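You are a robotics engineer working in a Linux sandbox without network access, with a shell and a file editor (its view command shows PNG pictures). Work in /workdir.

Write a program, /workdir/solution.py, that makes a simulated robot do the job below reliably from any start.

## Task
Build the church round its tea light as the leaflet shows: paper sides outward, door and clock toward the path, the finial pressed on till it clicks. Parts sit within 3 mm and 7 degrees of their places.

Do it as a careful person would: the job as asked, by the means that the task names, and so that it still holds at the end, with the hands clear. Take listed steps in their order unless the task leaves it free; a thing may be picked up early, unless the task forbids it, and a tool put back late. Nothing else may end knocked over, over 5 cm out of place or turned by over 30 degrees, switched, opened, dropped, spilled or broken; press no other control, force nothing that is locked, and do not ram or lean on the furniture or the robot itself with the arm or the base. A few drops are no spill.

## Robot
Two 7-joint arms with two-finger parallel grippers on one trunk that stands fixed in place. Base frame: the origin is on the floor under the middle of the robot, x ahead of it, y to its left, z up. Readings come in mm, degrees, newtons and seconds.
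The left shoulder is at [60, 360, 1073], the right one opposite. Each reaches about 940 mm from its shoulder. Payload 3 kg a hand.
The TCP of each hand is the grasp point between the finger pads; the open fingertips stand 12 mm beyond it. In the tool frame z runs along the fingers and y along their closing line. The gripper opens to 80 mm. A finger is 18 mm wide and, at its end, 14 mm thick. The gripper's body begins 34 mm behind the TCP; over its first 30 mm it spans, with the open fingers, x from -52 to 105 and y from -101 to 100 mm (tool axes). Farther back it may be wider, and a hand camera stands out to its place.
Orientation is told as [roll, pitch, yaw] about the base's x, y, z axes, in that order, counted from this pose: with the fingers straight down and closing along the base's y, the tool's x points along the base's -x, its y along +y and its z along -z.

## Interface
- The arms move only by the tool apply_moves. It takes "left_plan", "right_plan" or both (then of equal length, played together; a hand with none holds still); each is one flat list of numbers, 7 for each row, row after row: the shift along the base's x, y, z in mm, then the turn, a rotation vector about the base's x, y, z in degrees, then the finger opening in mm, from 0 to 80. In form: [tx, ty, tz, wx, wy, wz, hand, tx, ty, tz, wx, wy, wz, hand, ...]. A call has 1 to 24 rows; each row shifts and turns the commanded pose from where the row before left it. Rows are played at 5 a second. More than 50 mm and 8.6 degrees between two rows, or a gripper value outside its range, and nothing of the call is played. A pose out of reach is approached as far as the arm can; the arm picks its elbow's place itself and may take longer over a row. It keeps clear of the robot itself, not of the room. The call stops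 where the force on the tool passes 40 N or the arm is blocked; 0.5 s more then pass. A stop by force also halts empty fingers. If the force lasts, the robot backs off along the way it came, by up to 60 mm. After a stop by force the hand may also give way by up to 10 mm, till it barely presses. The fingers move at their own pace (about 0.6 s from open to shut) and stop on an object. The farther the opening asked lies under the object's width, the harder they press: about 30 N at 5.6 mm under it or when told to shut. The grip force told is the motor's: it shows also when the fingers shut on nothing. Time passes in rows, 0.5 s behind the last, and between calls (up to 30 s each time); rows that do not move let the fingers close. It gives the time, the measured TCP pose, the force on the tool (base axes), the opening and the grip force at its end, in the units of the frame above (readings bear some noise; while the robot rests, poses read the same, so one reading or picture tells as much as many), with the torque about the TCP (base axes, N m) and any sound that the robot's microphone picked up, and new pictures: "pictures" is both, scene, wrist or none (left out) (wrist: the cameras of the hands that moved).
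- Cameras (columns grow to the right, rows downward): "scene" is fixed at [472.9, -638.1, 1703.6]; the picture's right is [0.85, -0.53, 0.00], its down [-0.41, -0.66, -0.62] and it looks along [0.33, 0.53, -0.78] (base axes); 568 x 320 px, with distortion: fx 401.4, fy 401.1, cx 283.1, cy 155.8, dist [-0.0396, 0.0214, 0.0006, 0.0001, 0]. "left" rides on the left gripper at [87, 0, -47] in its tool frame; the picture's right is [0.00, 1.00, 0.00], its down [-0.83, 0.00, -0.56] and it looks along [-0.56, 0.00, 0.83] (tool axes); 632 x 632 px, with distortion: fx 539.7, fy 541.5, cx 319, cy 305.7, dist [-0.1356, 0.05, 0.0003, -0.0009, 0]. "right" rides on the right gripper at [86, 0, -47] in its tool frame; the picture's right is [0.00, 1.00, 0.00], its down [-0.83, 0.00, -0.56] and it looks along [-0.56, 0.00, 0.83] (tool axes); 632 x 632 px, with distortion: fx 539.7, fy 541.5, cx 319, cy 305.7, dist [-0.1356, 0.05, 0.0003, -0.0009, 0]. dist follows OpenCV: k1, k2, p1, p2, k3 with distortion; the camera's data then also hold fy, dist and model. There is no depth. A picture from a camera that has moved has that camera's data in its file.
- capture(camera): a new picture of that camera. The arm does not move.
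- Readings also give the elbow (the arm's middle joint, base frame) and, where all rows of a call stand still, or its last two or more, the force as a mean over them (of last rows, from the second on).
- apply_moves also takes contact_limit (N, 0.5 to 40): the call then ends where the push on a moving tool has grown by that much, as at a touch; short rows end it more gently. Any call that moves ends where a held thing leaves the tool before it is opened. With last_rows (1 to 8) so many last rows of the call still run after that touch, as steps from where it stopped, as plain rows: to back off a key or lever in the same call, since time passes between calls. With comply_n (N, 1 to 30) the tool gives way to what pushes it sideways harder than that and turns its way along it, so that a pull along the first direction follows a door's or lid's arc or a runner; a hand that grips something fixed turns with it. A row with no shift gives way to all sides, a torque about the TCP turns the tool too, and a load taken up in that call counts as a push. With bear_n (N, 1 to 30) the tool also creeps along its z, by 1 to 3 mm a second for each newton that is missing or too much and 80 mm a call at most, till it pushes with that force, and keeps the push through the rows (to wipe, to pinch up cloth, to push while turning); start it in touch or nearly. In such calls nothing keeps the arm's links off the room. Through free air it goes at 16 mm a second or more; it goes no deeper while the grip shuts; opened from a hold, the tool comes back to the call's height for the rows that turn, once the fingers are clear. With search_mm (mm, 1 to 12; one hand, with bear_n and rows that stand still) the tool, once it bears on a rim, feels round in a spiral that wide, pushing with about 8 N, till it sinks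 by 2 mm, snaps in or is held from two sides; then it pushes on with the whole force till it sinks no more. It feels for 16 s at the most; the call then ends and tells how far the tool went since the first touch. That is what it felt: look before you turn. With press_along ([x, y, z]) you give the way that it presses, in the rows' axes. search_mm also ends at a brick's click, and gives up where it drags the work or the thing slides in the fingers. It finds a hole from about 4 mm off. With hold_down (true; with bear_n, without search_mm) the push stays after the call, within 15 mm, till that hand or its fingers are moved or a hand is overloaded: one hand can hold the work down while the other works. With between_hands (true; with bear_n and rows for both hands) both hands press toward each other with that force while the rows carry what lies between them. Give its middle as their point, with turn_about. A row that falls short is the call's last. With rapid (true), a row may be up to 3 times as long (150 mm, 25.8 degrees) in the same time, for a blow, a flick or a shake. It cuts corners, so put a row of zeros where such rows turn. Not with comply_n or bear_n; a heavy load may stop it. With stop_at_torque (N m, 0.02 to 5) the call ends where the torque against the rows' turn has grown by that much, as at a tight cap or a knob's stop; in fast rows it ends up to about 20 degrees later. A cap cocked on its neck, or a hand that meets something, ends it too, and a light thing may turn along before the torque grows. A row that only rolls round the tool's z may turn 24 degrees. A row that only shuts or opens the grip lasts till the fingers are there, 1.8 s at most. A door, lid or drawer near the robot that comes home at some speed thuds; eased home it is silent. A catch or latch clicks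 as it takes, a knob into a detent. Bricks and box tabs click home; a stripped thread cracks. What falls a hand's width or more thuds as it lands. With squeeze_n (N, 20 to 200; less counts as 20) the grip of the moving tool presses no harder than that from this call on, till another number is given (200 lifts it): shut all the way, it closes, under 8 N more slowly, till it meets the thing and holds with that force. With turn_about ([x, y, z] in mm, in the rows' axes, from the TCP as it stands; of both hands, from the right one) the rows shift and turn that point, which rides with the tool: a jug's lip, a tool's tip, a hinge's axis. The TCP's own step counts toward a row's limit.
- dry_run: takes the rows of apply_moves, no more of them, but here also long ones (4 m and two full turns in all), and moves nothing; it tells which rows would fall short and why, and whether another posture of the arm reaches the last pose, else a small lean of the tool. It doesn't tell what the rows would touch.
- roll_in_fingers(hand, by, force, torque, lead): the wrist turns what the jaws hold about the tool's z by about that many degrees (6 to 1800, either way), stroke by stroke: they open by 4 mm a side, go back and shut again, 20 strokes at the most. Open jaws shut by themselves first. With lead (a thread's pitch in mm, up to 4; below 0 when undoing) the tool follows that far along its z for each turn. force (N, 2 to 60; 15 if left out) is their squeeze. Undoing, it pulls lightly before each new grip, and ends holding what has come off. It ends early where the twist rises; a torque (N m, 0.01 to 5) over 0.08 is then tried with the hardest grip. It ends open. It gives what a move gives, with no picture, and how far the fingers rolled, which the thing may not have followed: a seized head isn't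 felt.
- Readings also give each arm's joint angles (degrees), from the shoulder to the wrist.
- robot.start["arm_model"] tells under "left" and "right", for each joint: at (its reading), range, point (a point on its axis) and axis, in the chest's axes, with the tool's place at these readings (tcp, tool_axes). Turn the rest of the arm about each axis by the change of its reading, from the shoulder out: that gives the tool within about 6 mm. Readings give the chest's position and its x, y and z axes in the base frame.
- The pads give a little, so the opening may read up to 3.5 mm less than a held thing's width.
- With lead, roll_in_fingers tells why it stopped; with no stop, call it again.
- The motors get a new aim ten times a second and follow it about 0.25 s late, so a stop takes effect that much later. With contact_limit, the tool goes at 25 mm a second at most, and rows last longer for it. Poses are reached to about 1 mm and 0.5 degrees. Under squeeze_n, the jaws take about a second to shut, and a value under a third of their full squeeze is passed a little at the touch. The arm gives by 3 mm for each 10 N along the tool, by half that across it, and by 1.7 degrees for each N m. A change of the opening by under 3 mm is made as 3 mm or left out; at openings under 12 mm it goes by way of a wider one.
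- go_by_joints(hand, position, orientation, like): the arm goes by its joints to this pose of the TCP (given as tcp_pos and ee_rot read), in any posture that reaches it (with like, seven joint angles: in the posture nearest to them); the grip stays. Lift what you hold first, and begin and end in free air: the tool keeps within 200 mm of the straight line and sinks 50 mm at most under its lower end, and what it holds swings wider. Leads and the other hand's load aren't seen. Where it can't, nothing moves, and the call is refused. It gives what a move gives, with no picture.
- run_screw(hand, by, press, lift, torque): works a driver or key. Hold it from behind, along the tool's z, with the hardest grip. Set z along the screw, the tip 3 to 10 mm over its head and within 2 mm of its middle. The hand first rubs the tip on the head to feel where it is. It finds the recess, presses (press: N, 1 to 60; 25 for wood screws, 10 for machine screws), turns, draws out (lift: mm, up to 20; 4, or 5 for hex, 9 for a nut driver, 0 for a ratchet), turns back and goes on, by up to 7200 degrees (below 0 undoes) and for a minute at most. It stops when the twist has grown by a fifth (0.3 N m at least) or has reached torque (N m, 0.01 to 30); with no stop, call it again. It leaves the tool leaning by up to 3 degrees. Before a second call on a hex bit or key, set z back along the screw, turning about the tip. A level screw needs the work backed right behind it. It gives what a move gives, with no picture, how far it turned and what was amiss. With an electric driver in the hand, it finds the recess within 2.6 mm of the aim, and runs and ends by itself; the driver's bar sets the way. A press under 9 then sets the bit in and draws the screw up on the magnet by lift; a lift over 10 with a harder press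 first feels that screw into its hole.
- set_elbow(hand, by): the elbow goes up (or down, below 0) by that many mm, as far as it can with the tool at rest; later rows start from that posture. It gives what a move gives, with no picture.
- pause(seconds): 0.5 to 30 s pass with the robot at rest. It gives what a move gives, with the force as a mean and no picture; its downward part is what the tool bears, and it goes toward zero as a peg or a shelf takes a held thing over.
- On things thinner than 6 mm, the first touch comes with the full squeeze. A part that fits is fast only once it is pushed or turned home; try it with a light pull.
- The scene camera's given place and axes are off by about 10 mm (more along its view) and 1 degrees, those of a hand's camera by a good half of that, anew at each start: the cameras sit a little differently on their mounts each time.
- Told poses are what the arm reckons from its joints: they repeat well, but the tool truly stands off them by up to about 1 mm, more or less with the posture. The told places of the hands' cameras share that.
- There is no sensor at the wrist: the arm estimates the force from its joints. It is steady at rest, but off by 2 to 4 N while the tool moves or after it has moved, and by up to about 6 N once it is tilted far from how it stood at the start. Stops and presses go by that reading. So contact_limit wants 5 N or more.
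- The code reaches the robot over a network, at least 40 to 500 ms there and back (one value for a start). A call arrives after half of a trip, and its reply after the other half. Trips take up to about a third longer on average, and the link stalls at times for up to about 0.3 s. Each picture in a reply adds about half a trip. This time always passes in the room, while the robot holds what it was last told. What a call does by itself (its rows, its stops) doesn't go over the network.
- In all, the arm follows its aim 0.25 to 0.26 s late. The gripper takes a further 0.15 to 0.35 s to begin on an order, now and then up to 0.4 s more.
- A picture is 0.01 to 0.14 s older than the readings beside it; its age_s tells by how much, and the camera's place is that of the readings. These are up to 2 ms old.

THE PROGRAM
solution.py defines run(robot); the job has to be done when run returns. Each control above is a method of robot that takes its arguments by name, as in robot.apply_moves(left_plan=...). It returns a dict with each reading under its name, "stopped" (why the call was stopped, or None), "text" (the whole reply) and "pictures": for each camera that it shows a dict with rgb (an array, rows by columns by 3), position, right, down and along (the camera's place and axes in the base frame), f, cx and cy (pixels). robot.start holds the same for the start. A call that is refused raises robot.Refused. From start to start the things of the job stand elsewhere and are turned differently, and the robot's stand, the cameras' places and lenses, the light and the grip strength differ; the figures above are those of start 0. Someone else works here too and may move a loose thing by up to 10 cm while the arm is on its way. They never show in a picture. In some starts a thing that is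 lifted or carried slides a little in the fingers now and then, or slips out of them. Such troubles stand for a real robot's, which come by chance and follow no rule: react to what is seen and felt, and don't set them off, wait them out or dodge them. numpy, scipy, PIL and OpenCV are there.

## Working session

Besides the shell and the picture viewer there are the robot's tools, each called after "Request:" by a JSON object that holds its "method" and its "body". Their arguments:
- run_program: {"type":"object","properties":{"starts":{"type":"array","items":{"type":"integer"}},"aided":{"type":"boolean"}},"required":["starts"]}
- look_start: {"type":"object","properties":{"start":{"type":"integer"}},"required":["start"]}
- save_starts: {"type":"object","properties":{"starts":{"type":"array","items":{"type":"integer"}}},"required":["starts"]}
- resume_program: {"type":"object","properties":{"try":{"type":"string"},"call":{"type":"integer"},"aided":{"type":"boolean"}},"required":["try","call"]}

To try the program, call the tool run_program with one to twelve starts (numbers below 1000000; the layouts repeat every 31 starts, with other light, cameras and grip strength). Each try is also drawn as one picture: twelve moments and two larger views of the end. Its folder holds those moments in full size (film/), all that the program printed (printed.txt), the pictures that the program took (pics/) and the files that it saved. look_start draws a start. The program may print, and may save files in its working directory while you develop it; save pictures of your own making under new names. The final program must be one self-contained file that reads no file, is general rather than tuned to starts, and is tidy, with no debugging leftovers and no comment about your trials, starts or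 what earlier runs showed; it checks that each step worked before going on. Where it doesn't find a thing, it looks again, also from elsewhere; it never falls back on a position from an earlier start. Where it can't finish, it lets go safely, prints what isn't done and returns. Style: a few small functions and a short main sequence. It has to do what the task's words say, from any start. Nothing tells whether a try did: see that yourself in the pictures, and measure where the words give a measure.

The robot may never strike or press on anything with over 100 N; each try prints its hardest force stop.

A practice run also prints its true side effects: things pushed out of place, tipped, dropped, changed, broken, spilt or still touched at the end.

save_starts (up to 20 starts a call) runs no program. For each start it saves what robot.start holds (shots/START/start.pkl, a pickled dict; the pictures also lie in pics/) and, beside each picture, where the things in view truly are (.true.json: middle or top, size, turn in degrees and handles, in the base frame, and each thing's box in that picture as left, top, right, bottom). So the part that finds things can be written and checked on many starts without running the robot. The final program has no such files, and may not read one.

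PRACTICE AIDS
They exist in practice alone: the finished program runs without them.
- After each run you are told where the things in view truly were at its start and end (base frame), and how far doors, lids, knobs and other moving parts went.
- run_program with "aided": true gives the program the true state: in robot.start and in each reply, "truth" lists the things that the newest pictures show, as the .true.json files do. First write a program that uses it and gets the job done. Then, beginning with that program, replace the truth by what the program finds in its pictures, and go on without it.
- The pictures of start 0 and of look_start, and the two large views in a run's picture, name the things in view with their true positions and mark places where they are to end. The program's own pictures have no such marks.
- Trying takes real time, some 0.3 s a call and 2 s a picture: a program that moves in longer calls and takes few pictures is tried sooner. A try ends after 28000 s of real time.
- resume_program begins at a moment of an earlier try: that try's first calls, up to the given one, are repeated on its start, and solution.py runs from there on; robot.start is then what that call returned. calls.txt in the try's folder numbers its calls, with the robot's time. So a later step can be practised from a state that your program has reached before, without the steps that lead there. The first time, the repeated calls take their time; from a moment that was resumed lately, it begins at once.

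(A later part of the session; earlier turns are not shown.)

```bash
cd /workdir && cat src/p6_plan.py src/p7_bench.py
```

```text
# ---------------------------------------------------------------- planning


class Room:
    """The heights of what stands on the table, on a 1 mm grid. What is clear of it is clear from above, too."""

    def __init__(self, table, placed):
        solids = [(solid, T) for shape, T in placed for solid in shape.solids]
        corners = np.vstack([carry(T, solid.corners) for solid, T in solids] + [np.zeros(3)])[:, :2]
        self.origin = np.floor(corners.min(0)) - 40
        heights = np.full((np.ceil(corners.max(0)) + 40 - self.origin).astype(int), table, np.float32)
        for solid, T in solids:
            cells = carry(T, solid.corners)[:, :2] - self.origin
            (x0, y0), (x1, y1) = cells.min(0).astype(int), cells.max(0).astype(int) + 2
            a, b, c, d = (solid.planes @ inv(T)).T
            x, y = np.meshgrid(np.arange(x0, x1) + self.origin[0], np.arange(y0, y1) + self.origin[1], indexing="ij")
            z = (0.3 - a * x[..., None] - b * y[..., None] - d) / np.where(abs(c) < 1e-6, 1e-6, c)
            top, bottom = z[..., c > -1e-6].min(2), z[..., c <= -1e-6].max(2)
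            heights[x0:x1, y0:y1] = np.maximum(heights[x0:x1, y0:y1], np.where(top >= bottom, top, table))
        self.table, self.maps = table, {0: heights}

    def heights(self, points, margin):
        """The heights under points, with all things grown by the margin."""
        if margin not in self.maps:
            self.maps[margin] = cv2.dilate(self.maps[0], disc(margin)) + 0.7 * margin
        cells = np.rint(points[..., :2] - self.origin).astype(int).clip(0, np.array(self.maps[0].shape) - 1)
        return self.maps[margin][cells[..., 0], cells[..., 1]]

    def hits(self, points, margin):
        """Per row of points, whether one of them comes closer to something than the margin."""
        return (points[..., 2] < self.heights(points, margin)).any(-1)

    def crowding(self, tools, opening):
        """How tight the hand stands at each tool pose: 0 with room to spare, infinite where it would touch."""
        solids = hand_shape(round(opening)).solids
        fingers, body = spread(tools, skins(solids[:4], 3)), spread(tools, skins(solids[4:], 7))
        tight = self.hits(fingers, 3) + 1.0 * self.hits(body, 7) + self.hits(body, 15)
        tight += body[..., 2].min(1) < self.table + 24
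        return np.where(self.hits(fingers, 1) | self.hits(body, 4), np.inf, 0.7 * tight)

    def blocks(self, arm, joints, margin):
        """In which postures the arm, its hand or its load come closer to something than the margin."""
        tools, links = arm.chain.outline(joints)
        points = skins(hand_shape(round(arm.opening)).solids, 10)
        if arm.load:
            points = np.vstack([points, carry(arm.hold, skins(arm.load.shape.solids, 8))])
        return self.hits(spread(tools, points), margin) | self.hits(links, 15 if margin > 8 else 8)


def rate(arm, room, tools, opening, rise):
    """Per tool pose, the cost of coming down to it from the height rise, and the posture at that height."""
    cost, postures = np.full(len(tools), np.inf), np.zeros((len(tools), 7))
    stretch = np.linalg.norm(tools[:, :3, 3] - 200 * tools[:, :3, 2] - arm.chain.points[0], axis=1)
    index = np.flatnonzero((abs(tools[:, 2, 1]) < 0.75) & (stretch < 830) & (arm.side * tools[:, 1, 3] > -260))
    cost[index] = room.crowding(tools[index], opening) + 8 * abs(tools[index, 2, 1])
    index = np.flatnonzero(cost < np.inf)
    if len(index):
        above = np.array([backed(tool, rise) for tool in tools[index]])
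        high, strain = arm.chain.solve(above, lambda joints: room.hits(arm.chain.outline(joints)[1], 15))
        low, reached = arm.chain.follow(tools[index], high)
        reached &= ~room.hits(arm.chain.outline(low)[1], 15)
        cost[index] += np.where(reached, (strain + arm.chain.strain(low)) / 2, np.inf)
        postures[index] = high
    return cost, postures


def grasp_options(arm, room, thing, T, spare, rise):
    """For each grip on a thing that stands at T: the least cost, the tool pose and the posture above it."""
    tools = T @ thing.turns @ np.array([grip.pose for grip in thing.grips])[:, None]
    cost, postures = rate(arm, room, tools.reshape(-1, 4, 4), thing.grips[0].width + 2 * spare, rise)
    best = cost.reshape(len(tools), -1).argmin(1) + np.arange(len(tools)) * len(thing.turns)
    return cost[best], tools.reshape(-1, 4, 4)[best], postures[best]


def clearing(arm, room, joints):
    """The lowest tool pose and posture straight above a posture in which the arm stands clear."""
    tools = np.array([raised(arm.chain.forward(joints[None])[0][0], height) for height in range(0, 200, 10)])
    postures, reached = arm.chain.follow(tools, np.tile(joints, (len(tools), 1)))
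    clear = reached & ~room.blocks(arm, postures, 12)
    best = clear.argmax() if clear.any() else max(0, reached.sum() - 1)
    return tools[best], postures[best]


def route(arm, room, goal):
    """Postures that lead the arm from where it stands to the goal posture, clear of the room."""
    def line(a, b):
        return np.linspace(a, b, int(abs(b - a).max() / 1.5) + 8)

    def leaves(a, b, margin):
        blocked = room.blocks(arm, line(a, b), margin)
        return not blocked[blocked.argmin():].any()

    def lifts(joints):
        tool = arm.chain.forward(joints[None])[0][0]
        inward = unit((arm.chain.points[0] - tool[:3, 3]) * [1, 1, 0])
        ways = ((0, 0), (50, 0), (110, 0), (20, 70), (70, 70), (180, 30), (160, 150), (280, 100), (330, 250))
        targets = np.array([pose(up * UP + back * inward) @ tool for up, back in ways])
        postures = arm.chain.follow(targets, np.tile(joints, (len(ways), 1)))[0]
        return [(up + back, q) for (up, back), q in zip(ways, postures)
                if up == 0 or (q[3] > min(40, joints[3]) and leaves(joints, q, 3) and leaves(joints, q, 8))]

    ends = lifts(goal)
    pairs = sorted(((g + h, a, b) for g, a in lifts(arm.joints) for h, b in ends), key=first)
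    for margin in (30, 12):
        for _, a, b in pairs:
            way = line(a, b)
            heights = arm.chain.forward(way)[0][:, 2, 3]
            if heights.min() > min(heights[0], heights[-1]) - 40 and not room.blocks(arm, way, margin).any():
                return list(np.linspace(a, b, int(abs(b - a).max() / 60) + 2)) + [goal]
    raise Trouble("no free way for the arm")
# ---------------------------------------------------------------- the things on the table

Grip = collections.namedtuple("Grip", "pose width cost")
UPRIGHT = [np.eye(4)]


def grips(width, height, tilts, yaws=(0,), out=0.0, y=0.0, cost=0.0):
    """Tool poses on a part. The wrist leans away from the camera for a positive tilt, and out shifts it that way."""
    return [Grip(pose((0, y, 0), yaw=yaw) @ pose((np.copysign(out, tilt), 0, height), pitch=tilt) @ DOWN,
                 width, cost + (tilt / 60) ** 2) for yaw in yaws for tilt in tilts]


class Thing:
    """Something on the table. Its pose T is None while it is unknown or in a hand; on is what it rides on.
    A part goes depth deep into its seat, a pose on the base, which is measured on the thing named anchor.
    Tips are the angles by which it leans once it has fallen over."""

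    def __init__(self, name, shape, turns=1, grips=(), seat=None, depth=8, anchor="base", tips=()):
        self.name, self.shape, self.grips, self.tips = name, shape, grips, tips
        self.seat, self.depth, self.anchor = seat, depth, anchor
        self.turns = np.array([pose(yaw=360 * i / turns) for i in range(turns)])
        self.alike = 4 if shape is CLOCK else turns
        self.flat = shape in (WALL, BLUE_GABLE, DOOR_GABLE)
        self.T, self.on, self.last, self.lost, self.done, self.misses = None, None, None, False, False, 0

    @property
    def middle(self):
        """Where its middle was last."""
        return carry(self.last, self.shape.middle)

    def laid(self, turn):
        """An orientation, placed so that the thing rests on the level 0 with its middle over the origin."""
        return pose(-np.r_[carry(turn, self.shape.middle)[:2], carry(turn, self.shape.corners)[:, 2].min()]) @ turn

    def falls(self, yaw):
        """The orientations in which it may come down, from a yaw on. A wall may also have sunk into a slot."""
        tips = [pose(pitch=tip) for tip in (0, *self.tips)]
        if self.flat:
            tips = [pose(roll=side * roll) for roll in (22, 45, 68, 90) for side in (-1, 1)]
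            tips += [pose((0, 0, z), pitch=pitch) for pitch in (0, -20, 20) for z in (0, -12)]
        return [pose(yaw=yaw + step) @ tip for tip in tips for step in range(0, 360 if lean(tip) else 360 // self.alike, 15)]


def kit():
    """The parts in the leaflet's order."""
    two, four, tilts, steep = (0, 180), (0, 90, 180, 270), (0, -15, 15, -30, 30, 45), (-45, -60, 60, -75, 75, -90, 90)
    light = grips(38, 21.5, (0,)) + grips(38, 23, tilts[1:]) + grips(38, 12, steep + (-120, 120), out=2, cost=2)
    wall = (grips(6, 57, (0, -15, 15), two) + grips(6, 61, (-30, 30), two, 27.5) + grips(6, 60, (-40, 40), two, 24)
            + grips(6, 60, (50,), two, 21))
    gable = grips(6, 98, tilts[:5], two) + grips(6, 92, (-45, -38, 38, 45, 52, 60), two, 10)
    clock = grips(34, 19, tilts, four) + grips(34, 19, steep, four, 3, cost=1)
    belfry = grips(34, 38, tilts) + grips(34, 33, steep, out=3, cost=1)
    spire = grips(34, 17, (-30, 30, 35, 40, 45), out=9) + grips(34, 16, (-62, -75, 77, -90, 90, -107, 107), out=4, cost=1)
    finial = grips(19, 18, (-90, -75, -60, -45, -20, 20, 45), out=6.5)
    tree = grips(36, 48, (-35, 35), out=3) + grips(36, 44, (-40, 40, -45, 45, 50)) + grips(36, 38, steep[1:], cost=2)
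    return [
        Thing("tea light", TEA_LIGHT, 24, light, pose((0, 0, 13)), tips=(90, 136)),
        Thing("first window wall", WALL, 1, wall, pose((48, 0, 20), yaw=90), 62),
        Thing("second window wall", WALL, 1, wall, pose((-48, 0, 20), yaw=-90), 62),
        Thing("blue window gable", BLUE_GABLE, 1, gable, pose((0, 52, 20), yaw=180), 62),
        Thing("red door gable", DOOR_GABLE, 1, gable, pose((0, -52, 20)), 62),
        Thing("roof", ROOF, 1, grips(34, 75, tilts, (90, 270), y=STUB), pose((0, 0, 85)), 12),
        Thing("clock block", CLOCK, 1, clock, pose((0, STUB, 168)), anchor="roof", tips=(90,)),
        Thing("belfry", BELFRY, 4, belfry, pose((0, STUB, 198)), anchor="clock block", tips=(90,)),
        Thing("spire", SPIRE, 4, spire, pose((0, STUB, 238)), anchor="belfry", tips=(107,)),
        Thing("finial", FINIAL, 24, finial, pose((0, STUB, 293)), anchor="spire", tips=(94,)),
        Thing("first tree", TREE, 24, tree, pose((98, -30, 13)), tips=(71,)),
        Thing("second tree", TREE, 24, tree, pose((-98, -30, 13)), tips=(71,))]


class Bench:
    """The arms, and all that is known of the table."""

    def __init__(self, robot):
        self.arms = [Arm(robot, "right"), Arm(robot, "left")]
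        self.parts, self.base, self.holder = kit(), Thing("base", BASE), Thing("wall holder", HOLDER)
        self.things = [self.base, self.holder] + self.parts
        self.table, self.lookouts, self.places, self.clicked = 1000.0, {}, [], False

    def named(self, name):
        return next(thing for thing in self.things if thing.name == name)

    def other(self, arm):
        return self.arms[arm is self.arms[0]]

    def standing(self, *but):
        return [(thing.shape, thing.T) for thing in self.things if thing.T is not None and thing not in but]

    def around(self, *but):
        """All that may hide something in a picture."""
        return self.standing(*but) + [(arm.load.shape, arm.tool @ arm.hold) for arm in self.arms if arm.load]

    def riders(self, thing):
        return [rider for rider in self.things if rider.on is thing and rider.T is not None]

    def whole(self, thing):
        """A thing's shape with all that rides on it. At first the holder is taken to be full."""
        if thing is self.holder and thing.T is None:
            return HOLDER.bearing([(WALL, pose((0, y, 6))) for y in SLOTS])
        return thing.shape.bearing([(rider.shape, inv(thing.T) @ rider.T) for rider in self.riders(thing)])

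    def room(self, *but):
        return Room(self.table, self.standing(*but))

    def airspace(self):
        """The room for travel, in which the whole table counts as crowded with things of unknown place."""
        return Room(self.table + 125, self.standing())

    def shift(self, thing, T):
        """Note a thing's new pose; what rides on it goes along."""
        for rider in self.riders(thing):
            rider.T = rider.last = T @ inv(thing.T) @ rider.T
        thing.T, thing.last, thing.lost = T, T, False


# ---------------------------------------------------------------- moving about and looking

LOOKOUT = pose((560, 0, 1300), pitch=8) @ DOWN
EYE = np.array([[87.0, 0, -47]])


def posture_of(arm, tool):
    return arm.chain.solve(tool[None])[0][0]


def swing_over(arm, room, posture, opening=None):
    """Go up till the hand is clear, set the fingers, swing over, and come down into the posture."""
    above = clearing(arm, room, arm.joints)[0][2, 3] - arm.chain.forward(arm.joints[None])[0][0, 2, 3]
    if above > 1:
        arm.go(raised(arm.aim, above))
    if opening is not None:
        arm.set_grip(opening)
    for step in route(arm, room, clearing(arm, room, posture)[1]):
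        arm.swing(step)
    goal = arm.chain.forward(posture[None])[0][0]
    if gap(arm.tool, goal)[0] > 4:
        arm.descend(goal)


def park(bench, arm):
    if not arm.parked:
        swing_over(arm, bench.airspace(), posture_of(arm, pose((330, arm.side * 520, 1300)) @ DOWN))
        arm.parked = True


def travel(bench, arm, posture, opening=None):
    """Bring one arm into a posture, with the other one out of its way."""
    park(bench, bench.other(arm))
    arm.parked = False
    swing_over(arm, bench.airspace(), posture, opening)


def look_along(bench, bearing):
    """The picture from high up along a bearing, in degrees from straight ahead."""
    if bearing not in bench.lookouts:
        arm = bench.arms[bearing > 0]
        travel(bench, arm, posture_of(arm, pose(yaw=bearing) @ LOOKOUT))
        bench.lookouts[bearing] = arm.look()
    return bench.lookouts[bearing]


def sights(point, distance, tilts=(0, -25, 25), yaws=range(0, 360, 20)):
    """Tool poses from which the hand's camera looks at a point."""
    back = pose((0.56 * distance - 87, 0, 47 - 0.83 * distance))
    return np.array([pose(point, 0, tilt, yaw) @ DOWN @ back for tilt in tilts for yaw in yaws])


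def look_at(bench, point, distance, worth):
    """A picture of a point, from the place in reach that the function worth rates best; none if there is none."""
    tools, room, options = sights(point, distance), bench.airspace(), []
    worths = np.array([worth(eye) for eye in spread(tools, EYE)[:, 0]])
    for arm in (arm for arm in bench.arms if arm.calibrated):
        cost, postures = rate(arm, room, tools, 80, 0)
        cost += arm.parked + 3 * bool(arm.load) - 6 * worths + np.where(room.blocks(arm, postures, 12), np.inf, 0)
        options.append((cost.min(), arm, postures[cost.argmin()]))
    cost, arm, posture = min(options, key=first)
    if cost == np.inf:
        return []
    travel(bench, arm, posture, None if arm.load else 80)
    return [arm.look()]


def look_from(bench, side, point, distance):
    return look_at(bench, point, distance, lambda eye: unit(eye - point) @ unit(side))


def slant(point):
    """The side from which the robot sees a point at half a right angle."""
    return UP - unit(point * [1, 1, 0])


# ---------------------------------------------------------------- the survey

TIP = np.array([10.0, 0, 3])


def find_base(bench):
    for bearing in (-8, -28, -48, -68, 8, 28, 48, 68):
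        view = look_along(bench, bearing)
        middle = view.ground([view.centre], 900)[0]
        for level in (0, 30, -30, 60, -60):
            for merit, T in find([view], BASE, UPRIGHT, 1, middle + level * UP, 300, [], 1, rise=15):
                note("base", "base", [view], BASE, T, [], share=merit)
                if merit > 0.6 and view.inside(view.project(T[None, :3, 3]), 130)[0]:
                    bench.base.T, bench.table = T, T[2, 3]
                    return
    raise Trouble("the church's base is nowhere to be seen")


def find_leaflets(bench, views):
    """Note the boards that stand behind the work, leaning away from the robot."""
    centre = bench.base.T[:3, 3]
    bench.things = [thing for thing in bench.things if thing.shape is not LEAFLET]
    for merit, T in find(views, LEAFLET, UPRIGHT, 1, centre, 700, bench.standing(), 5, 1):
        away = unit(T[:2, 3] - centre[:2]) + unit(T[:2, 3])
        note("leaflet", "", merit=merit, at=T[:2, 3], facing=T[:2, 1] @ unit(away), parts=likeness(views, LEAFLET, T, bench.standing()))
        if merit > 0.48 and T[:2, 1] @ unit(away) > 0.7:
            bench.things.append(Thing("leaflet", LEAFLET))
            bench.things[-1].T = T


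def base_in(view, T):
    """The base's pose in the frame of a camera that has not been measured yet."""
    pivot, twists = pose(BASE.middle), grid((25, 25, 20, 0, 0, 3), (2.5, 2.5, 4, 1, 1, 1.5))
    starts = search([view], BASE, [T], pivot, twists, 3)
    T, share = best_fit([view], BASE, starts, pivot, (3, 3, 3, 1, 1, 1), (), (8, 6, 4, 3, 2, 2))
    note("cal", "base", [view], BASE, T, [], share=share)
    return inv(view.camera) @ T


def tips_in(view, opening):
    """The point between the fingertips in the camera's frame, and the share of their edges that was found."""
    shape, view.blinds = tip_shape(opening), []
    starts = search([view], shape, [view.tool], pose(TIP), grid((3, 3, 3, 0, 0, 0), 0.5), 1.5, (), 2)
    T, share = best_fit([view], shape, starts, pose(TIP), (3, 3, 3, 0.2, 0.2, 0.2), (), (4, 3, 2, 2))
    note("tips", "tips", [view], shape, T, [], share=share)
    return carry(inv(view.camera) @ T, TIP), share


def adjust_mount(bench, arm, views, bases, tips):
    """Set the camera's mount and the base's pose so that all that was seen agrees; False if it cannot."""
    def unpack(x):
        return arm.mount @ twist(x[:6]), bench.base.T @ twist(np.r_[x[6:9], 0, 0, x[9]])

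    def misses(x):
        mount, T = unpack(x)
        rows = [untwist(inv(T) @ view.tool @ mount @ seen) * [1, 1, 1, 3, 3, 3] for view, seen in zip(views, bases)]
        rows += [2 * (carry(mount, tip) - TIP) for tip in tips]
        return np.concatenate(rows + [x[:6] / 30, [x[8] * bench.other(arm).calibrated]])

    result = least_squares(misses, np.zeros(10), loss="soft_l1")
    note("mount", arm.name, x=result.x, worst=abs(result.fun[:-7]).max())
    if abs(result.fun[:-7]).max() > 3:
        return False
    arm.mount[:], bench.base.T = unpack(result.x)
    bench.table = bench.base.T[2, 3]
    return True


def calibrate(bench, arm):
    """Measure how the hand's camera sits on its mount, on the base from several sides and on the fingertips."""
    tools = sights(bench.base.T[:3, 3] + 40 * UP, 280)
    cost, postures = rate(arm, bench.airspace(), tools, 80, 0)
    if (cost < 2).sum() < 6:
        return
    chosen, views = [cost.argmin()], []
    for _ in range(3):
        apart = np.min([np.linalg.norm((tools - tools[i])[:, :3, :3] * [1, 0, 3], axis=(1, 2)) for i in chosen], 0)
        chosen.append(np.where(cost < 2, apart - 0.3 * cost, -9).argmax())
    for i in sorted(chosen, key=lambda i: postures[i, 6]):
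        travel(bench, arm, postures[i], None if views else 44)
        views.append(arm.look())
    bases = [base_in(view, bench.base.T) for view in views]
    if adjust_mount(bench, arm, views, bases, []):
        tips = [tips_in(view, arm.opening) for view in views]
        adjust_mount(bench, arm, views, bases, [tip for tip, share in tips if share > 0.6])
        arm.calibrated = True


def identify(bench, thing, poses, views):
    """Among poses of a painted part, the one at which its painting shows, or the only one not ruled out."""
    others, mark = bench.around(thing), thing.shape.marks[-1]
    for attempt in range(6):
        scores = [painted(views, thing.shape, T, others) for T in poses]
        left = [T for T, score in zip(poses, scores) if not 0 <= score < 0.15]
        note("identify", thing.name, scores=scores)
        if max(scores) > 0.38 or len(left) < 2:
            return left[0] if len(left) == 1 else poses[np.argmax(scores)]
        T = sorted(left, key=lambda T: -T[:2, 1] @ T[:2, 3])[attempt % len(left)]
        views = views + look_at(bench, carry(T, mark.middle), 240 + 25 * attempt, lambda eye: unhidden(
            eye, facing(eye, thing.shape, T), others).sum() / len(thing.shape.dots[mark.paint]))
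    raise Trouble(f"the front of the {thing.name} is not to be seen")


def empty_slots(bench, thing):
    slots = [bench.holder.T @ pose((0, y, 6), yaw=yaw) for y in SLOTS for yaw in (0, 180)]
    return [slot for slot in slots if all(gap(T, slot)[0] > 16 for _, T in bench.standing(thing, bench.holder))]


def seek(bench, thing, views, centre, radius, least):
    """Find a thing in pictures with a least merit, near a point or, for a wall, in the holder."""
    others = bench.around(thing, *bench.riders(thing))
    if thing.flat:
        slot = identify(bench, thing, empty_slots(bench, thing), views)
        near = best_views(views, carry(slot, thing.shape.middle), others)
        merit, T = locate(near, thing.shape, [slot], others, (4, 0, 0, 0, 0, 0), (2, 0.3, 0.3, 0.01, 0.01, 0.3))
        along = (inv(slot) @ T)[0, 3]
        found = [(merit, slot @ pose((along if abs(along) > 2 else 0, 0, 0)))]
    else:
        rests = [thing.laid(pose(pitch=94))] * (thing.shape is FINIAL) + UPRIGHT
        found = find(views, bench.whole(thing), rests, thing.alike, np.r_[centre[:2], bench.table], radius, others, 9)
        found = [(merit, T) for merit, T in found
                 if all(np.linalg.norm(carry(T, thing.shape.middle) - carry(at, shape.middle)) > 24 for shape, at in others)]
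    note("seek", thing.name, share=found[0][0] if found else 0, rest=[m for m, _ in found[1:2]])
    merit, T = found[0] if found else (0, None)
    if merit < (0.45 if thing.flat or thing is bench.holder else least):
        thing.last = T if merit > 0.45 else thing.last
        return False
    if thing.shape is CLOCK:
        T = identify(bench, thing, [T @ pose(yaw=yaw) for yaw in (0, 90, 180, 270)], views)
    bench.shift(thing, T)
    thing.on = bench.holder if thing.flat else None
    return True


def round_base(bench):
    places = [(330, 0), (-330, 0), (250, 170), (-250, 170), (450, 100), (-450, 100), (250, -70), (-250, -70)]
    return [carry(bench.base.T, (x, y, 0)) for x, y in places]


def hunt(bench, thing):
    """Look for a thing that stands as the kit was laid out: where it was last, then all round the base."""
    points = round_base(bench)
    if thing.flat or thing.last is not None:
        last = np.r_[(bench.holder if thing.flat else thing).middle[:2], bench.table]
        points = [last] * 2 + sorted(points, key=lambda point: np.linalg.norm(point - last))[:0 if thing.flat else 8]
    for i, point in enumerate(points):
        views = look_from(bench, slant(point) if i % 2 else UP, point, 390)
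        if views and seek(bench, thing, views, point, 260, 0.58):
            return
    raise Trouble(f"the {thing.name} is nowhere to be seen")


def look_round(bench, point, distance, bearings):
    """Pictures of a point from several sides, counted in degrees from the robot's."""
    return [view for yaw in bearings for view in look_from(bench, carry(pose(yaw=yaw), slant(point)), point, distance)]


def retrieve(bench, part):
    """Look for a part that may have fallen and lie anyhow: where it was last, round there, then all round the base."""
    last, turns = np.r_[part.middle[:2], bench.table], part.falls(heading(bench.holder.T))
    room, others = bench.room(part), bench.around(part)
    ring = sorted(np.array(circle(200, 0, count=6)) + last, key=lambda point: -point[0])
    for point in [last] + ring + round_base(bench):
        views = look_round(bench, point + 15 * UP, 350, (-80, 0, 80))
        merit, T = rummage(views, part.shape, turns, point, 140, room, others) if views else (0, None)
        note("rummage", part.name, views[:1], part.shape, T, others, share=merit)
        if merit > (0.42 if part.shape is TREE else 0.55):
            point = carry(T, part.shape.middle)
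            views = best_views(views, point, others, 2) + look_round(bench, point, 260, (-45, 130))
            merit, T = rummage(views, part.shape, turns, point, 22, room, others)
            note("closer", part.name, views[-1:], part.shape, T, others, share=merit, lean=lean(T), at=T[:3, 3])
            if merit > (0.55 if part.shape is TREE else 0.7):
                fronts = [T @ pose(yaw=yaw) for yaw in range(0, 360, 180 if part.flat else 90)]
                bench.shift(part, identify(bench, part, fronts, views) if part.shape.marks else T)
                part.on = None
                return
    raise Trouble(f"the {part.name} is nowhere to be seen")


def survey(bench):
    """Find the base, measure both cameras on it, and find all the rest."""
    for arm in bench.arms:
        arm.go(raised(arm.tool, LOOKOUT[2, 3] - arm.tool[2, 3]), 30)
    find_base(bench)
    bearing = np.degrees(np.arctan2(bench.base.T[1, 3], bench.base.T[0, 3]))
    views = [look_along(bench, side * b) for side in (-1, 1) for b in range(8, 90, 20) if abs(side * b - bearing) < 38]
    find_leaflets(bench, views)
    for arm in bench.arms[::-1]:
        calibrate(bench, arm)
    if not any(arm.calibrated for arm in bench.arms):
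        raise Trouble("no camera could be measured")
    bench.shift(bench.base, bench.base.T)
    find_leaflets(bench, views)
    order = [HOLDER, WALL, DOOR_GABLE, BLUE_GABLE, ROOF, SPIRE, BELFRY, TEA_LIGHT, FINIAL, CLOCK, TREE]
    for thing in sorted([bench.holder] + bench.parts, key=lambda thing: order.index(thing.shape)):
        if not seek(bench, thing, views, bench.base.T[:3, 3], 540, 0.65):
            hunt(bench, thing)
    bench.places = [part.T[:3, 3] for part in bench.parts]


# ---------------------------------------------------------------- measuring anew


def measure(bench, thing, views, span, rise=0):
    """The best pose of a thing within span of where it was, and how well its edges and its paints show there."""
    shape, pivot, others = thing.shape, level_pivot(thing.shape, thing.T), bench.around(thing)
    if thing is bench.holder:
        shape, others = bench.whole(thing), bench.around(thing, *bench.riders(thing))
    turn = 0 if len(thing.turns) > 4 and lean(thing.T) < 20 else min(2 * span, 40 * span / np.ptp(shape.corners))
    starts = search(views, shape, [thing.T], pivot, grid((span, span, rise, 0, 0, turn), (1, 1, 2, 1, 1, 2)), 2, others)
    T, share = best_fit(views, shape, [thing.T] + starts, pivot, (3, 3, 0.3, 0.01, 0.01, 3), others)
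    paint = likeness(views, shape, T, others)[0]
    note("measure", thing.name, views, shape, T, others, share=share, paint=paint, step=gap(thing.T, T))
    return T, share, paint


def refit(bench, thing, views, span, least):
    """Measure a thing anew. It is lost if less than a least share of its edges shows; each miss asks for less."""
    if thing.shape is TREE:
        share, T = locate(views, TREE, [thing.T], bench.around(thing), (span, span, 0, 0, 0, 0))
        note("tree", thing.name, views, TREE, T, [], share=share, step=gap(thing.T, T))
    else:
        T, share, _ = measure(bench, thing, views, span)
    if share < least * 0.85 ** thing.misses:
        thing.misses += 1
        raise Lost(f"the {thing.name} is not where it was", thing, thing.on or thing)
    bench.shift(thing, T)


def settled(bench, thing, views):
    """Whether a part stands where it was put. Doubt is met with more pictures."""
    middle, seen = carry(thing.T, thing.shape.middle), []
    outward = unit((middle - bench.base.T[:3, 3]) * [1, 1, 0])
    for side in (slant(middle) + outward, UP + outward, None):
        if views:
            for span in (0, 4):
                T, share, paint = measure(bench, thing, views, span, 2 * span)
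                if share + paint > 1.1 and gap(T, thing.T)[0] < 3.5:
                    return True
                seen.append((share + paint, T))
        views = [] if side is None else look_from(bench, side, middle, 260)
    merit, T = max(seen, key=first, default=(0, thing.T))
    bench.shift(thing, T)
    thing.lost = merit < 1.1
    return False
```

```bash
cd /workdir && cat src/p8_carry.py src/p9_main.py
```

```text
# ---------------------------------------------------------------- planning a carry

Pick = collections.namedtuple("Pick", "arm grip start posture")
Put = collections.namedtuple("Put", "end posture seated")
PICK_RISE = 65
TIPPING = 24


def spare_room(thing):
    """How far each open finger keeps from a part."""
    return 5 if thing.flat else 8


def depth_of(thing, seated):
    return thing.depth if seated else 12 * thing.flat


def best_carry(bench, room, thing, start, end, seated):
    """The easiest way to take a part from one pose to another in one grip: its cost, the pick and the put."""
    best = (np.inf, None, None)
    for arm in (arm for arm in bench.arms if arm.calibrated):
        picks, pick_tools, pick_postures = grasp_options(arm, room, thing, start, spare_room(thing), PICK_RISE)
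        if picks.min() < best[0]:
            puts, put_tools, put_postures = grasp_options(arm, room, thing, end, 3.5, depth_of(thing, seated) + 15)
            cost = picks + puts + [grip.cost for grip in thing.grips]
            i = cost.argmin()
            hold = inv(thing.grips[i].pose)
            best = min(best, (cost[i], Pick(arm, thing.grips[i], pick_tools[i] @ hold, pick_postures[i]),
                              Put(put_tools[i] @ hold, put_postures[i], seated)), key=first)
    return best


def stands(bench, room, thing, tip):
    """Free places where a part can be put, leaning by the angle tip: for a wall in the holder, else where
    the kit lay or on the base."""
    if thing.flat:
        return empty_slots(bench, thing)
    places = [(a + b) / 2 for a in bench.places for b in bench.places if np.linalg.norm(a - b) < 200]
    places = list({tuple(np.rint(place[:2] / 35)): np.r_[place[:2], bench.table] for place in places}.values())
    places += [carry(bench.base.T, (x, y, 20)) for x in (-98, 98) for y in (20, 50) if tip == 0]
    back = unit(np.cross(thing.last[:3, 2], UP)) * (lean(thing.last) - tip)
    rest = thing.laid(twist(np.r_[0, 0, 0, back]) @ thing.last)
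    yaws = range(0, 360 if tip else 360 // len(thing.turns), 45)
    poses = np.array([pose(place, yaw=yaw) @ rest for place in places for yaw in yaws])
    return list(poses[~room.hits(spread(raised(poses, 11), skins(thing.shape.solids, 8)), 14)])


def stand_tips(thing):
    """The angles at which a part may be put down. One that lay can be laid again or, if squat, left to tip upright."""
    if lean(thing.last) < 40 or thing.flat:
        return (0,)
    return (0, *thing.tips[:1]) + (TIPPING,) * (thing.shape in (TEA_LIGHT, CLOCK, BELFRY))


def direct_carry(bench, thing, seat):
    return best_carry(bench, bench.room(thing), thing, thing.T, seat, True)


def staged_carry(bench, thing, seat):
    """The carry to a stand from which another grip can take the part on to its seat."""
    room, best = bench.room(thing), (np.inf, None, None)
    options = [stand for tip in stand_tips(thing) for stand in stands(bench, room, thing, tip)]
    for tried, stand in enumerate(sorted(options, key=lambda T: gap(T, thing.T)[0] + gap(T, seat)[0])):
        onward = best_carry(bench, room, thing, stand, seat, True)[0]
        if onward < best[0]:
            cost, pick_plan, put_plan = best_carry(bench, room, thing, thing.T, stand, False)
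            best = min(best, (cost + onward, pick_plan, put_plan), key=first)
        if best[0] < 2 + tried / 2:
            break
    return best


def plan_carry(bench, thing):
    """The next pick and put for a part. It changes places with its like, if that one is easier to bring."""
    twins = [part for part in bench.parts if part.shape is thing.shape and not part.done]
    for planner in (direct_carry, staged_carry):
        cost, pick_plan, put_plan, twin = min(
            ((*planner(bench, twin, bench.base.T @ thing.seat), twin) for twin in twins), key=first)
        if cost < np.inf:
            note("plan", thing.name, arm=pick_plan.arm.name[0], cost=cost, tilt=round(180 - lean(pick_plan.grip.pose)), via=not put_plan.seated)
            thing.T, twin.T, thing.on, twin.on = twin.T, thing.T, twin.on, thing.on
            thing.last, twin.last = twin.last, thing.last
            return pick_plan, put_plan
    raise Trouble("it is out of reach")


def plan_put(bench, arm, seated):
    """A put for the load as it is held now: into its seat, if that is asked for and in reach, else on a stand."""
    thing, room = arm.load, bench.room()
    for tip in [None] * seated + list(stand_tips(thing)):
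        ends = [bench.base.T @ thing.seat] if tip is None else stands(bench, room, thing, tip)
        ends = (np.reshape(ends, (-1, 1, 4, 4)) @ thing.turns).reshape(-1, 4, 4)
        ends = ends[abs((ends @ inv(arm.hold))[:, 2, 1]) < 0.15]
        cost, postures = rate(arm, room, ends @ inv(arm.hold), arm.opening + 7, depth_of(thing, tip is None) + 15)
        cost += np.linalg.norm(ends[:, :3, 3] - thing.middle, axis=1) / 100
        note("replan", thing.name, cost=cost.min(initial=np.inf), tip=str(tip))
        if cost.min(initial=np.inf) < np.inf:
            return Put(ends[cost.argmin()], postures[cost.argmin()], tip is None)
    raise Trouble("there is no place to put it")


# ---------------------------------------------------------------- holding

SHOW = pose((450, 0, 1290)) @ DOWN


def squared(tool, T, hold):
    """How a part that is seen at T sits in the fingers, which let it differ from hold only in the pads' plane."""
    return twist(untwist(inv(tool) @ T @ inv(hold)) * [1, 0, 1, 0, 1, 0]) @ hold


def fit_hold(arm, view, wide):
    """The hold that best explains a picture of the load, and the share of its edges that was found."""
    shape, pivot, starts = arm.load.shape, inv(arm.hold), [arm.tool @ arm.hold]
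    fingers = [(hand_shape(round(arm.opening), False), arm.tool)]
    if wide:
        guesses = [arm.tool @ twist(step) @ arm.hold for step in grid((8, 0, 8, 0, 40, 0), (8, 1, 8, 1, 10, 1))]
        starts += search([view], shape, guesses, pivot, grid((4, 0, 4, 0, 5, 0), (1, 1, 1, 1, 2.5, 1)), 2, fingers, 5)
    T, share = best_fit([view], shape, starts, pivot, (3, 0.5, 3, 0.2, 3, 0.2), fingers)
    note("hold", arm.load.name, [view], shape, T, fingers, share=share, step=untwist(inv(arm.tool) @ T @ pivot)[[0, 2, 4]])
    return squared(arm.tool, T, arm.hold), share


def watch_hold(arm, view):
    """Follow a slide of the load by the hand's own camera, which sees walls only edge-on and trees not well."""
    if arm.load.shape is TREE:
        return
    hold, share = fit_hold(arm, view, False)
    if share < 0.62:
        hold, share = max((hold, share + 0.1), fit_hold(arm, view, True), key=lambda pair: pair[1])
    off = max(gap(inv(hold), inv(arm.hold)))
    if share < 0.45 or off > (5 if arm.load.flat else 7):
        raise Trouble("it has slid in the fingers")
    if share > 0.6 and off > 1 and not arm.load.flat:
        arm.hold = hold


def measure_hold(bench, arm):
    """Measure how the load sits in the fingers; a wall or a tree is shown to the other hand's camera."""
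    watcher = bench.other(arm)
    if watcher.calibrated and (arm.load.flat or arm.load.shape is TREE):
        travel(bench, arm, posture_of(arm, SHOW))
        sight = sights(carry(arm.tool @ arm.hold, arm.load.shape.middle), 290, [-50], [-90 * watcher.side])[0]
        watcher.parked = False
        swing_over(watcher, bench.airspace(), posture_of(watcher, sight))
        view = watcher.look()
    else:
        view = arm.look()
    hold, share = fit_hold(arm, view, True)
    keep("shown", arm, view, bench)
    if share > 0.4 and max(gap(inv(hold), inv(arm.hold))) > 1.5:
        arm.hold = hold


# ---------------------------------------------------------------- picking and putting

NEAR_MISSES = (0, 2, -2, 4, -4)


def pick(bench, thing, plan):
    """Measure a part from above, take it and lift it."""
    arm, turn, hold, low = plan.arm, inv(thing.T) @ plan.start, inv(plan.grip.pose), carry(thing.T, 25 * UP)
    views = look_from(bench, slant(low), low, 210) if thing.shape is TREE else []
    travel(bench, arm, plan.posture, plan.grip.width + 2 * spare_room(thing))
    views.append(arm.look())
    keep("pick", arm, views[-1], bench, thing)
    refit(bench, bench.holder if thing.on is bench.holder else thing, views, 10, 0.36 if thing.shape is TREE else 0.7)
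    tool = thing.T @ turn @ plan.grip.pose
    if not all(arm.move(backed(tool, height), 5, contact_limit=8) for height in (45, 6, 0)):
        raise Lost("the fingers met something", thing, thing.on or thing)
    arm.set_grip(0)
    note("grip", thing.name, opening=arm.opening)
    if not -4 < arm.opening - plan.grip.width < 2:
        raise Lost("the fingers did not close on it", thing, thing.on or thing)
    arm.load, arm.hold = thing, squared(arm.tool, thing.T @ turn, hold)
    thing.T, thing.on = None, None
    arm.go(raised(tool, PICK_RISE), 10)


def push_down(arm, level):
    """Go down gently till the tool is at a level or gets no farther; gives how far short it came to rest."""
    short = np.inf
    for _ in range(4):
        arm.move(raised(arm.aim, level - 2.5 - arm.aim[2, 3]), 3, contact_limit=7)
        before, short = short, arm.tool[2, 3] - level
        note("down", "", short=short, push=arm.push, stop=bool(arm.reply["stopped"]))
        if short < 2 or before - short < 0.7:
            break
    return short


def lower(arm, tool, depth):
    """Line the load up over the mouth of its place, feel through that, and go on till it is depth deep;
    gives how far short it came to rest."""
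    for height in (9, 6, 4, 3, 3, 3, 3):
        arm.descend(raised(tool, depth + height))
        if height < 5 and np.linalg.norm(((arm.tool - tool) @ arm.hold)[:2, 3]) < 0.45:
            break
    free = arm.push
    for _ in range(16):
        arm.move(raised(arm.aim, -1), 2)
        if arm.tool[2, 3] < tool[2, 3] + depth - 4:
            note("mouth", "", tries=_, push=arm.push - free)
            return push_down(arm, tool[2, 3])
        if arm.push > free + 6.5:
            break
    note("rim", "", deep=tool[2, 3] + depth - arm.tool[2, 3], push=arm.push - free)
    return max(arm.tool[2, 3] - tool[2, 3], depth - 4)


def insert(bench, arm, plan):
    """Measure the load's place and lower the load into it, feeling round it on a miss; gives the part's pose."""
    thing, depth = arm.load, depth_of(arm.load, plan.seated)
    anchor = bench.named(thing.anchor) if plan.seated else bench.holder
    place = inv(anchor.T) @ plan.end
    for miss in NEAR_MISSES[:5 if thing.shape is TREE else 3]:
        view = arm.look()
        keep("hover", arm, view, bench)
        watch_hold(arm, view)
        refit(bench, anchor, [view], 4, 0.55)
        end = anchor.T @ place
        tool = pose(miss * np.cross(arm.tool[:3, 1], UP)) @ end @ inv(arm.hold)
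        short = lower(arm, tool, depth)
        if short < min(6, depth - 4.5):
            return end
        if short > depth + 2.5:
            break
        arm.go(raised(arm.aim, tool[2, 3] + depth + 15 - arm.aim[2, 3]), 5)
    raise Trouble("it does not go in")


def press(arm, floor, clicks):
    """Push down by small steps till the push is hard, the tool has sunk to the floor, or, which gives True,
    more than so many clicks have been heard."""
    for _ in range(24):
        if arm.clicks > clicks or arm.push > 28 or arm.tool[2, 3] < floor:
            break
        arm.move(raised(arm.aim, -1), 1)
        note("press", "", over=arm.tool[2, 3] - floor, push=arm.push, clicks=arm.clicks)
    arm.move(raised(arm.aim, max(0, arm.push) / 5), 2)
    return arm.clicks > clicks


def let_go(arm):
    arm.load = None
    arm.set_grip(arm.opening + 9)
    arm.go(raised(arm.aim, 45), 10)


def put(bench, arm, plan):
    """Bring the load to its seat or to a stand, let it go, and see that it stands there."""
    thing, end = arm.load, plan.end
    travel(bench, arm, plan.posture)
    clicks = arm.clicks
    if plan.seated or thing.flat:
        end = insert(bench, arm, plan)
    else:
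        push_down(arm, (end @ inv(arm.hold))[2, 3] - 2)
    if thing.shape is FINIAL and plan.seated:
        bench.clicked = press(arm, (end @ inv(arm.hold))[2, 3] - 2, clicks)
    bench.shift(thing, end)
    thing.on = bench.base if plan.seated else bench.holder if thing.flat else None
    let_go(arm)
    view = arm.look()
    keep("placed", arm, view, bench, thing)
    thing.lost = abs(lean(end) - TIPPING) < 5
    if plan.seated:
        thing.done = settled(bench, thing, [view])


def press_home(bench, finial):
    """Press the finial on with the shut fingers, their tips or their sides, till it clicks."""
    ways = [pose((0, 6, 42)) @ DOWN] + [pose((0, 6, 40), pitch=tilt) @ DOWN for tilt in (-90, 90)]
    tools, options = (finial.T @ finial.turns[:, None] @ np.array(ways)).reshape(-1, 4, 4), []
    for arm in (arm for arm in bench.arms if arm.calibrated):
        cost, postures = rate(arm, bench.room(finial), tools, 0, 25)
        options.append((cost.min() + arm.parked, arm, tools[cost.argmin()], postures[cost.argmin()]))
    cost, arm, tool, posture = min(options, key=first)
    if cost == np.inf:
        raise Trouble("its top is out of reach")
    travel(bench, arm, posture, 0)
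    clicks = arm.clicks
    arm.move(raised(tool, 1), 2, contact_limit=8)
    bench.clicked = press(arm, tool[2, 3] - 3, clicks)
    arm.go(raised(arm.aim, 25), 10)
# ---------------------------------------------------------------- the job


def back_off(bench):
    """After a mishap, bring the hands up, the empty ones open."""
    for arm in bench.arms:
        if not arm.parked:
            if not arm.load:
                arm.set_grip(max(arm.grip, arm.opening + 10))
            if arm.tool[2, 3] < bench.table + 340:
                arm.move(raised(arm.aim, 30), 10)


def regain(bench, thing):
    """Find a lost thing: a part on its seat, if it was last seen there, else wherever it is."""
    if thing.seat is None:
        return hunt(bench, thing)
    seat = bench.base.T @ thing.seat
    if np.linalg.norm((carry(seat, thing.shape.middle) - thing.middle)[:2]) < 15:
        bench.shift(thing, seat)
        thing.on, thing.done = bench.base, settled(bench, thing, [])
    if thing.lost:
        retrieve(bench, thing)


def advance(bench, part, mishaps):
    """Take the next step toward having a part in its seat; mishaps counts those with it so far."""
    loaded = [arm for arm in bench.arms if arm.load]
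    lost = [thing for thing in bench.things if thing.lost]
    if lost:
        regain(bench, lost[0])
    elif loaded:
        measure_hold(bench, loaded[0])
        put(bench, loaded[0], plan_put(bench, loaded[0], loaded[0].load is part and mishaps % 2 == 1))
    elif part.done:
        press_home(bench, part)
    else:
        pick_plan, put_plan = plan_carry(bench, part)
        pick(bench, part, pick_plan)
        put(bench, pick_plan.arm, put_plan)


def undone(bench):
    return [part for part in bench.parts if not part.done or (part.shape is FINIAL and not bench.clicked)]


def build(bench):
    """Seat the parts in their order, trying again after a mishap."""
    steps, mishaps = collections.Counter(), collections.Counter()
    while undone(bench):
        part = undone(bench)[0]
        steps[part] += 1
        try:
            advance(bench, part, mishaps[part])
        except Trouble as trouble:
            note("TROUBLE", part.name, why=str(trouble))
            mishaps[part] += 1
            if mishaps[part] > 8:
                raise Trouble(f"{part.name}: {trouble}") from trouble
            with contextlib.suppress(Lost):
                back_off(bench)
        if steps[part] > 24:
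            raise Trouble(f"{part.name}: it does not stay in its place")


def set_down(bench, arm):
    """Lay the load down on a free place where the kit lay."""
    room = bench.room()
    tools = np.array([pose(np.r_[place[:2], bench.table + 20]) @ DOWN for place in bench.places])
    cost, postures = rate(arm, room, tools, 80, 130)
    if cost.min() < np.inf:
        travel(bench, arm, postures[cost.argmin()])
        arm.move(tools[cost.argmin()], 3, contact_limit=7)
        let_go(arm)


def clear_hands(bench):
    for arm in sorted(bench.arms, key=lambda arm: arm.parked):
        with contextlib.suppress(Trouble):
            if arm.load:
                set_down(bench, arm)
    for arm in bench.arms:
        with contextlib.suppress(Trouble):
            park(bench, arm)


def run(robot):
    bench = Bench(robot)
    try:
        survey(bench)
        build(bench)
    except Trouble as trouble:
        print(f"Not done: {', '.join(part.name for part in undone(bench))} ({trouble}).")
    clear_hands(bench)
```

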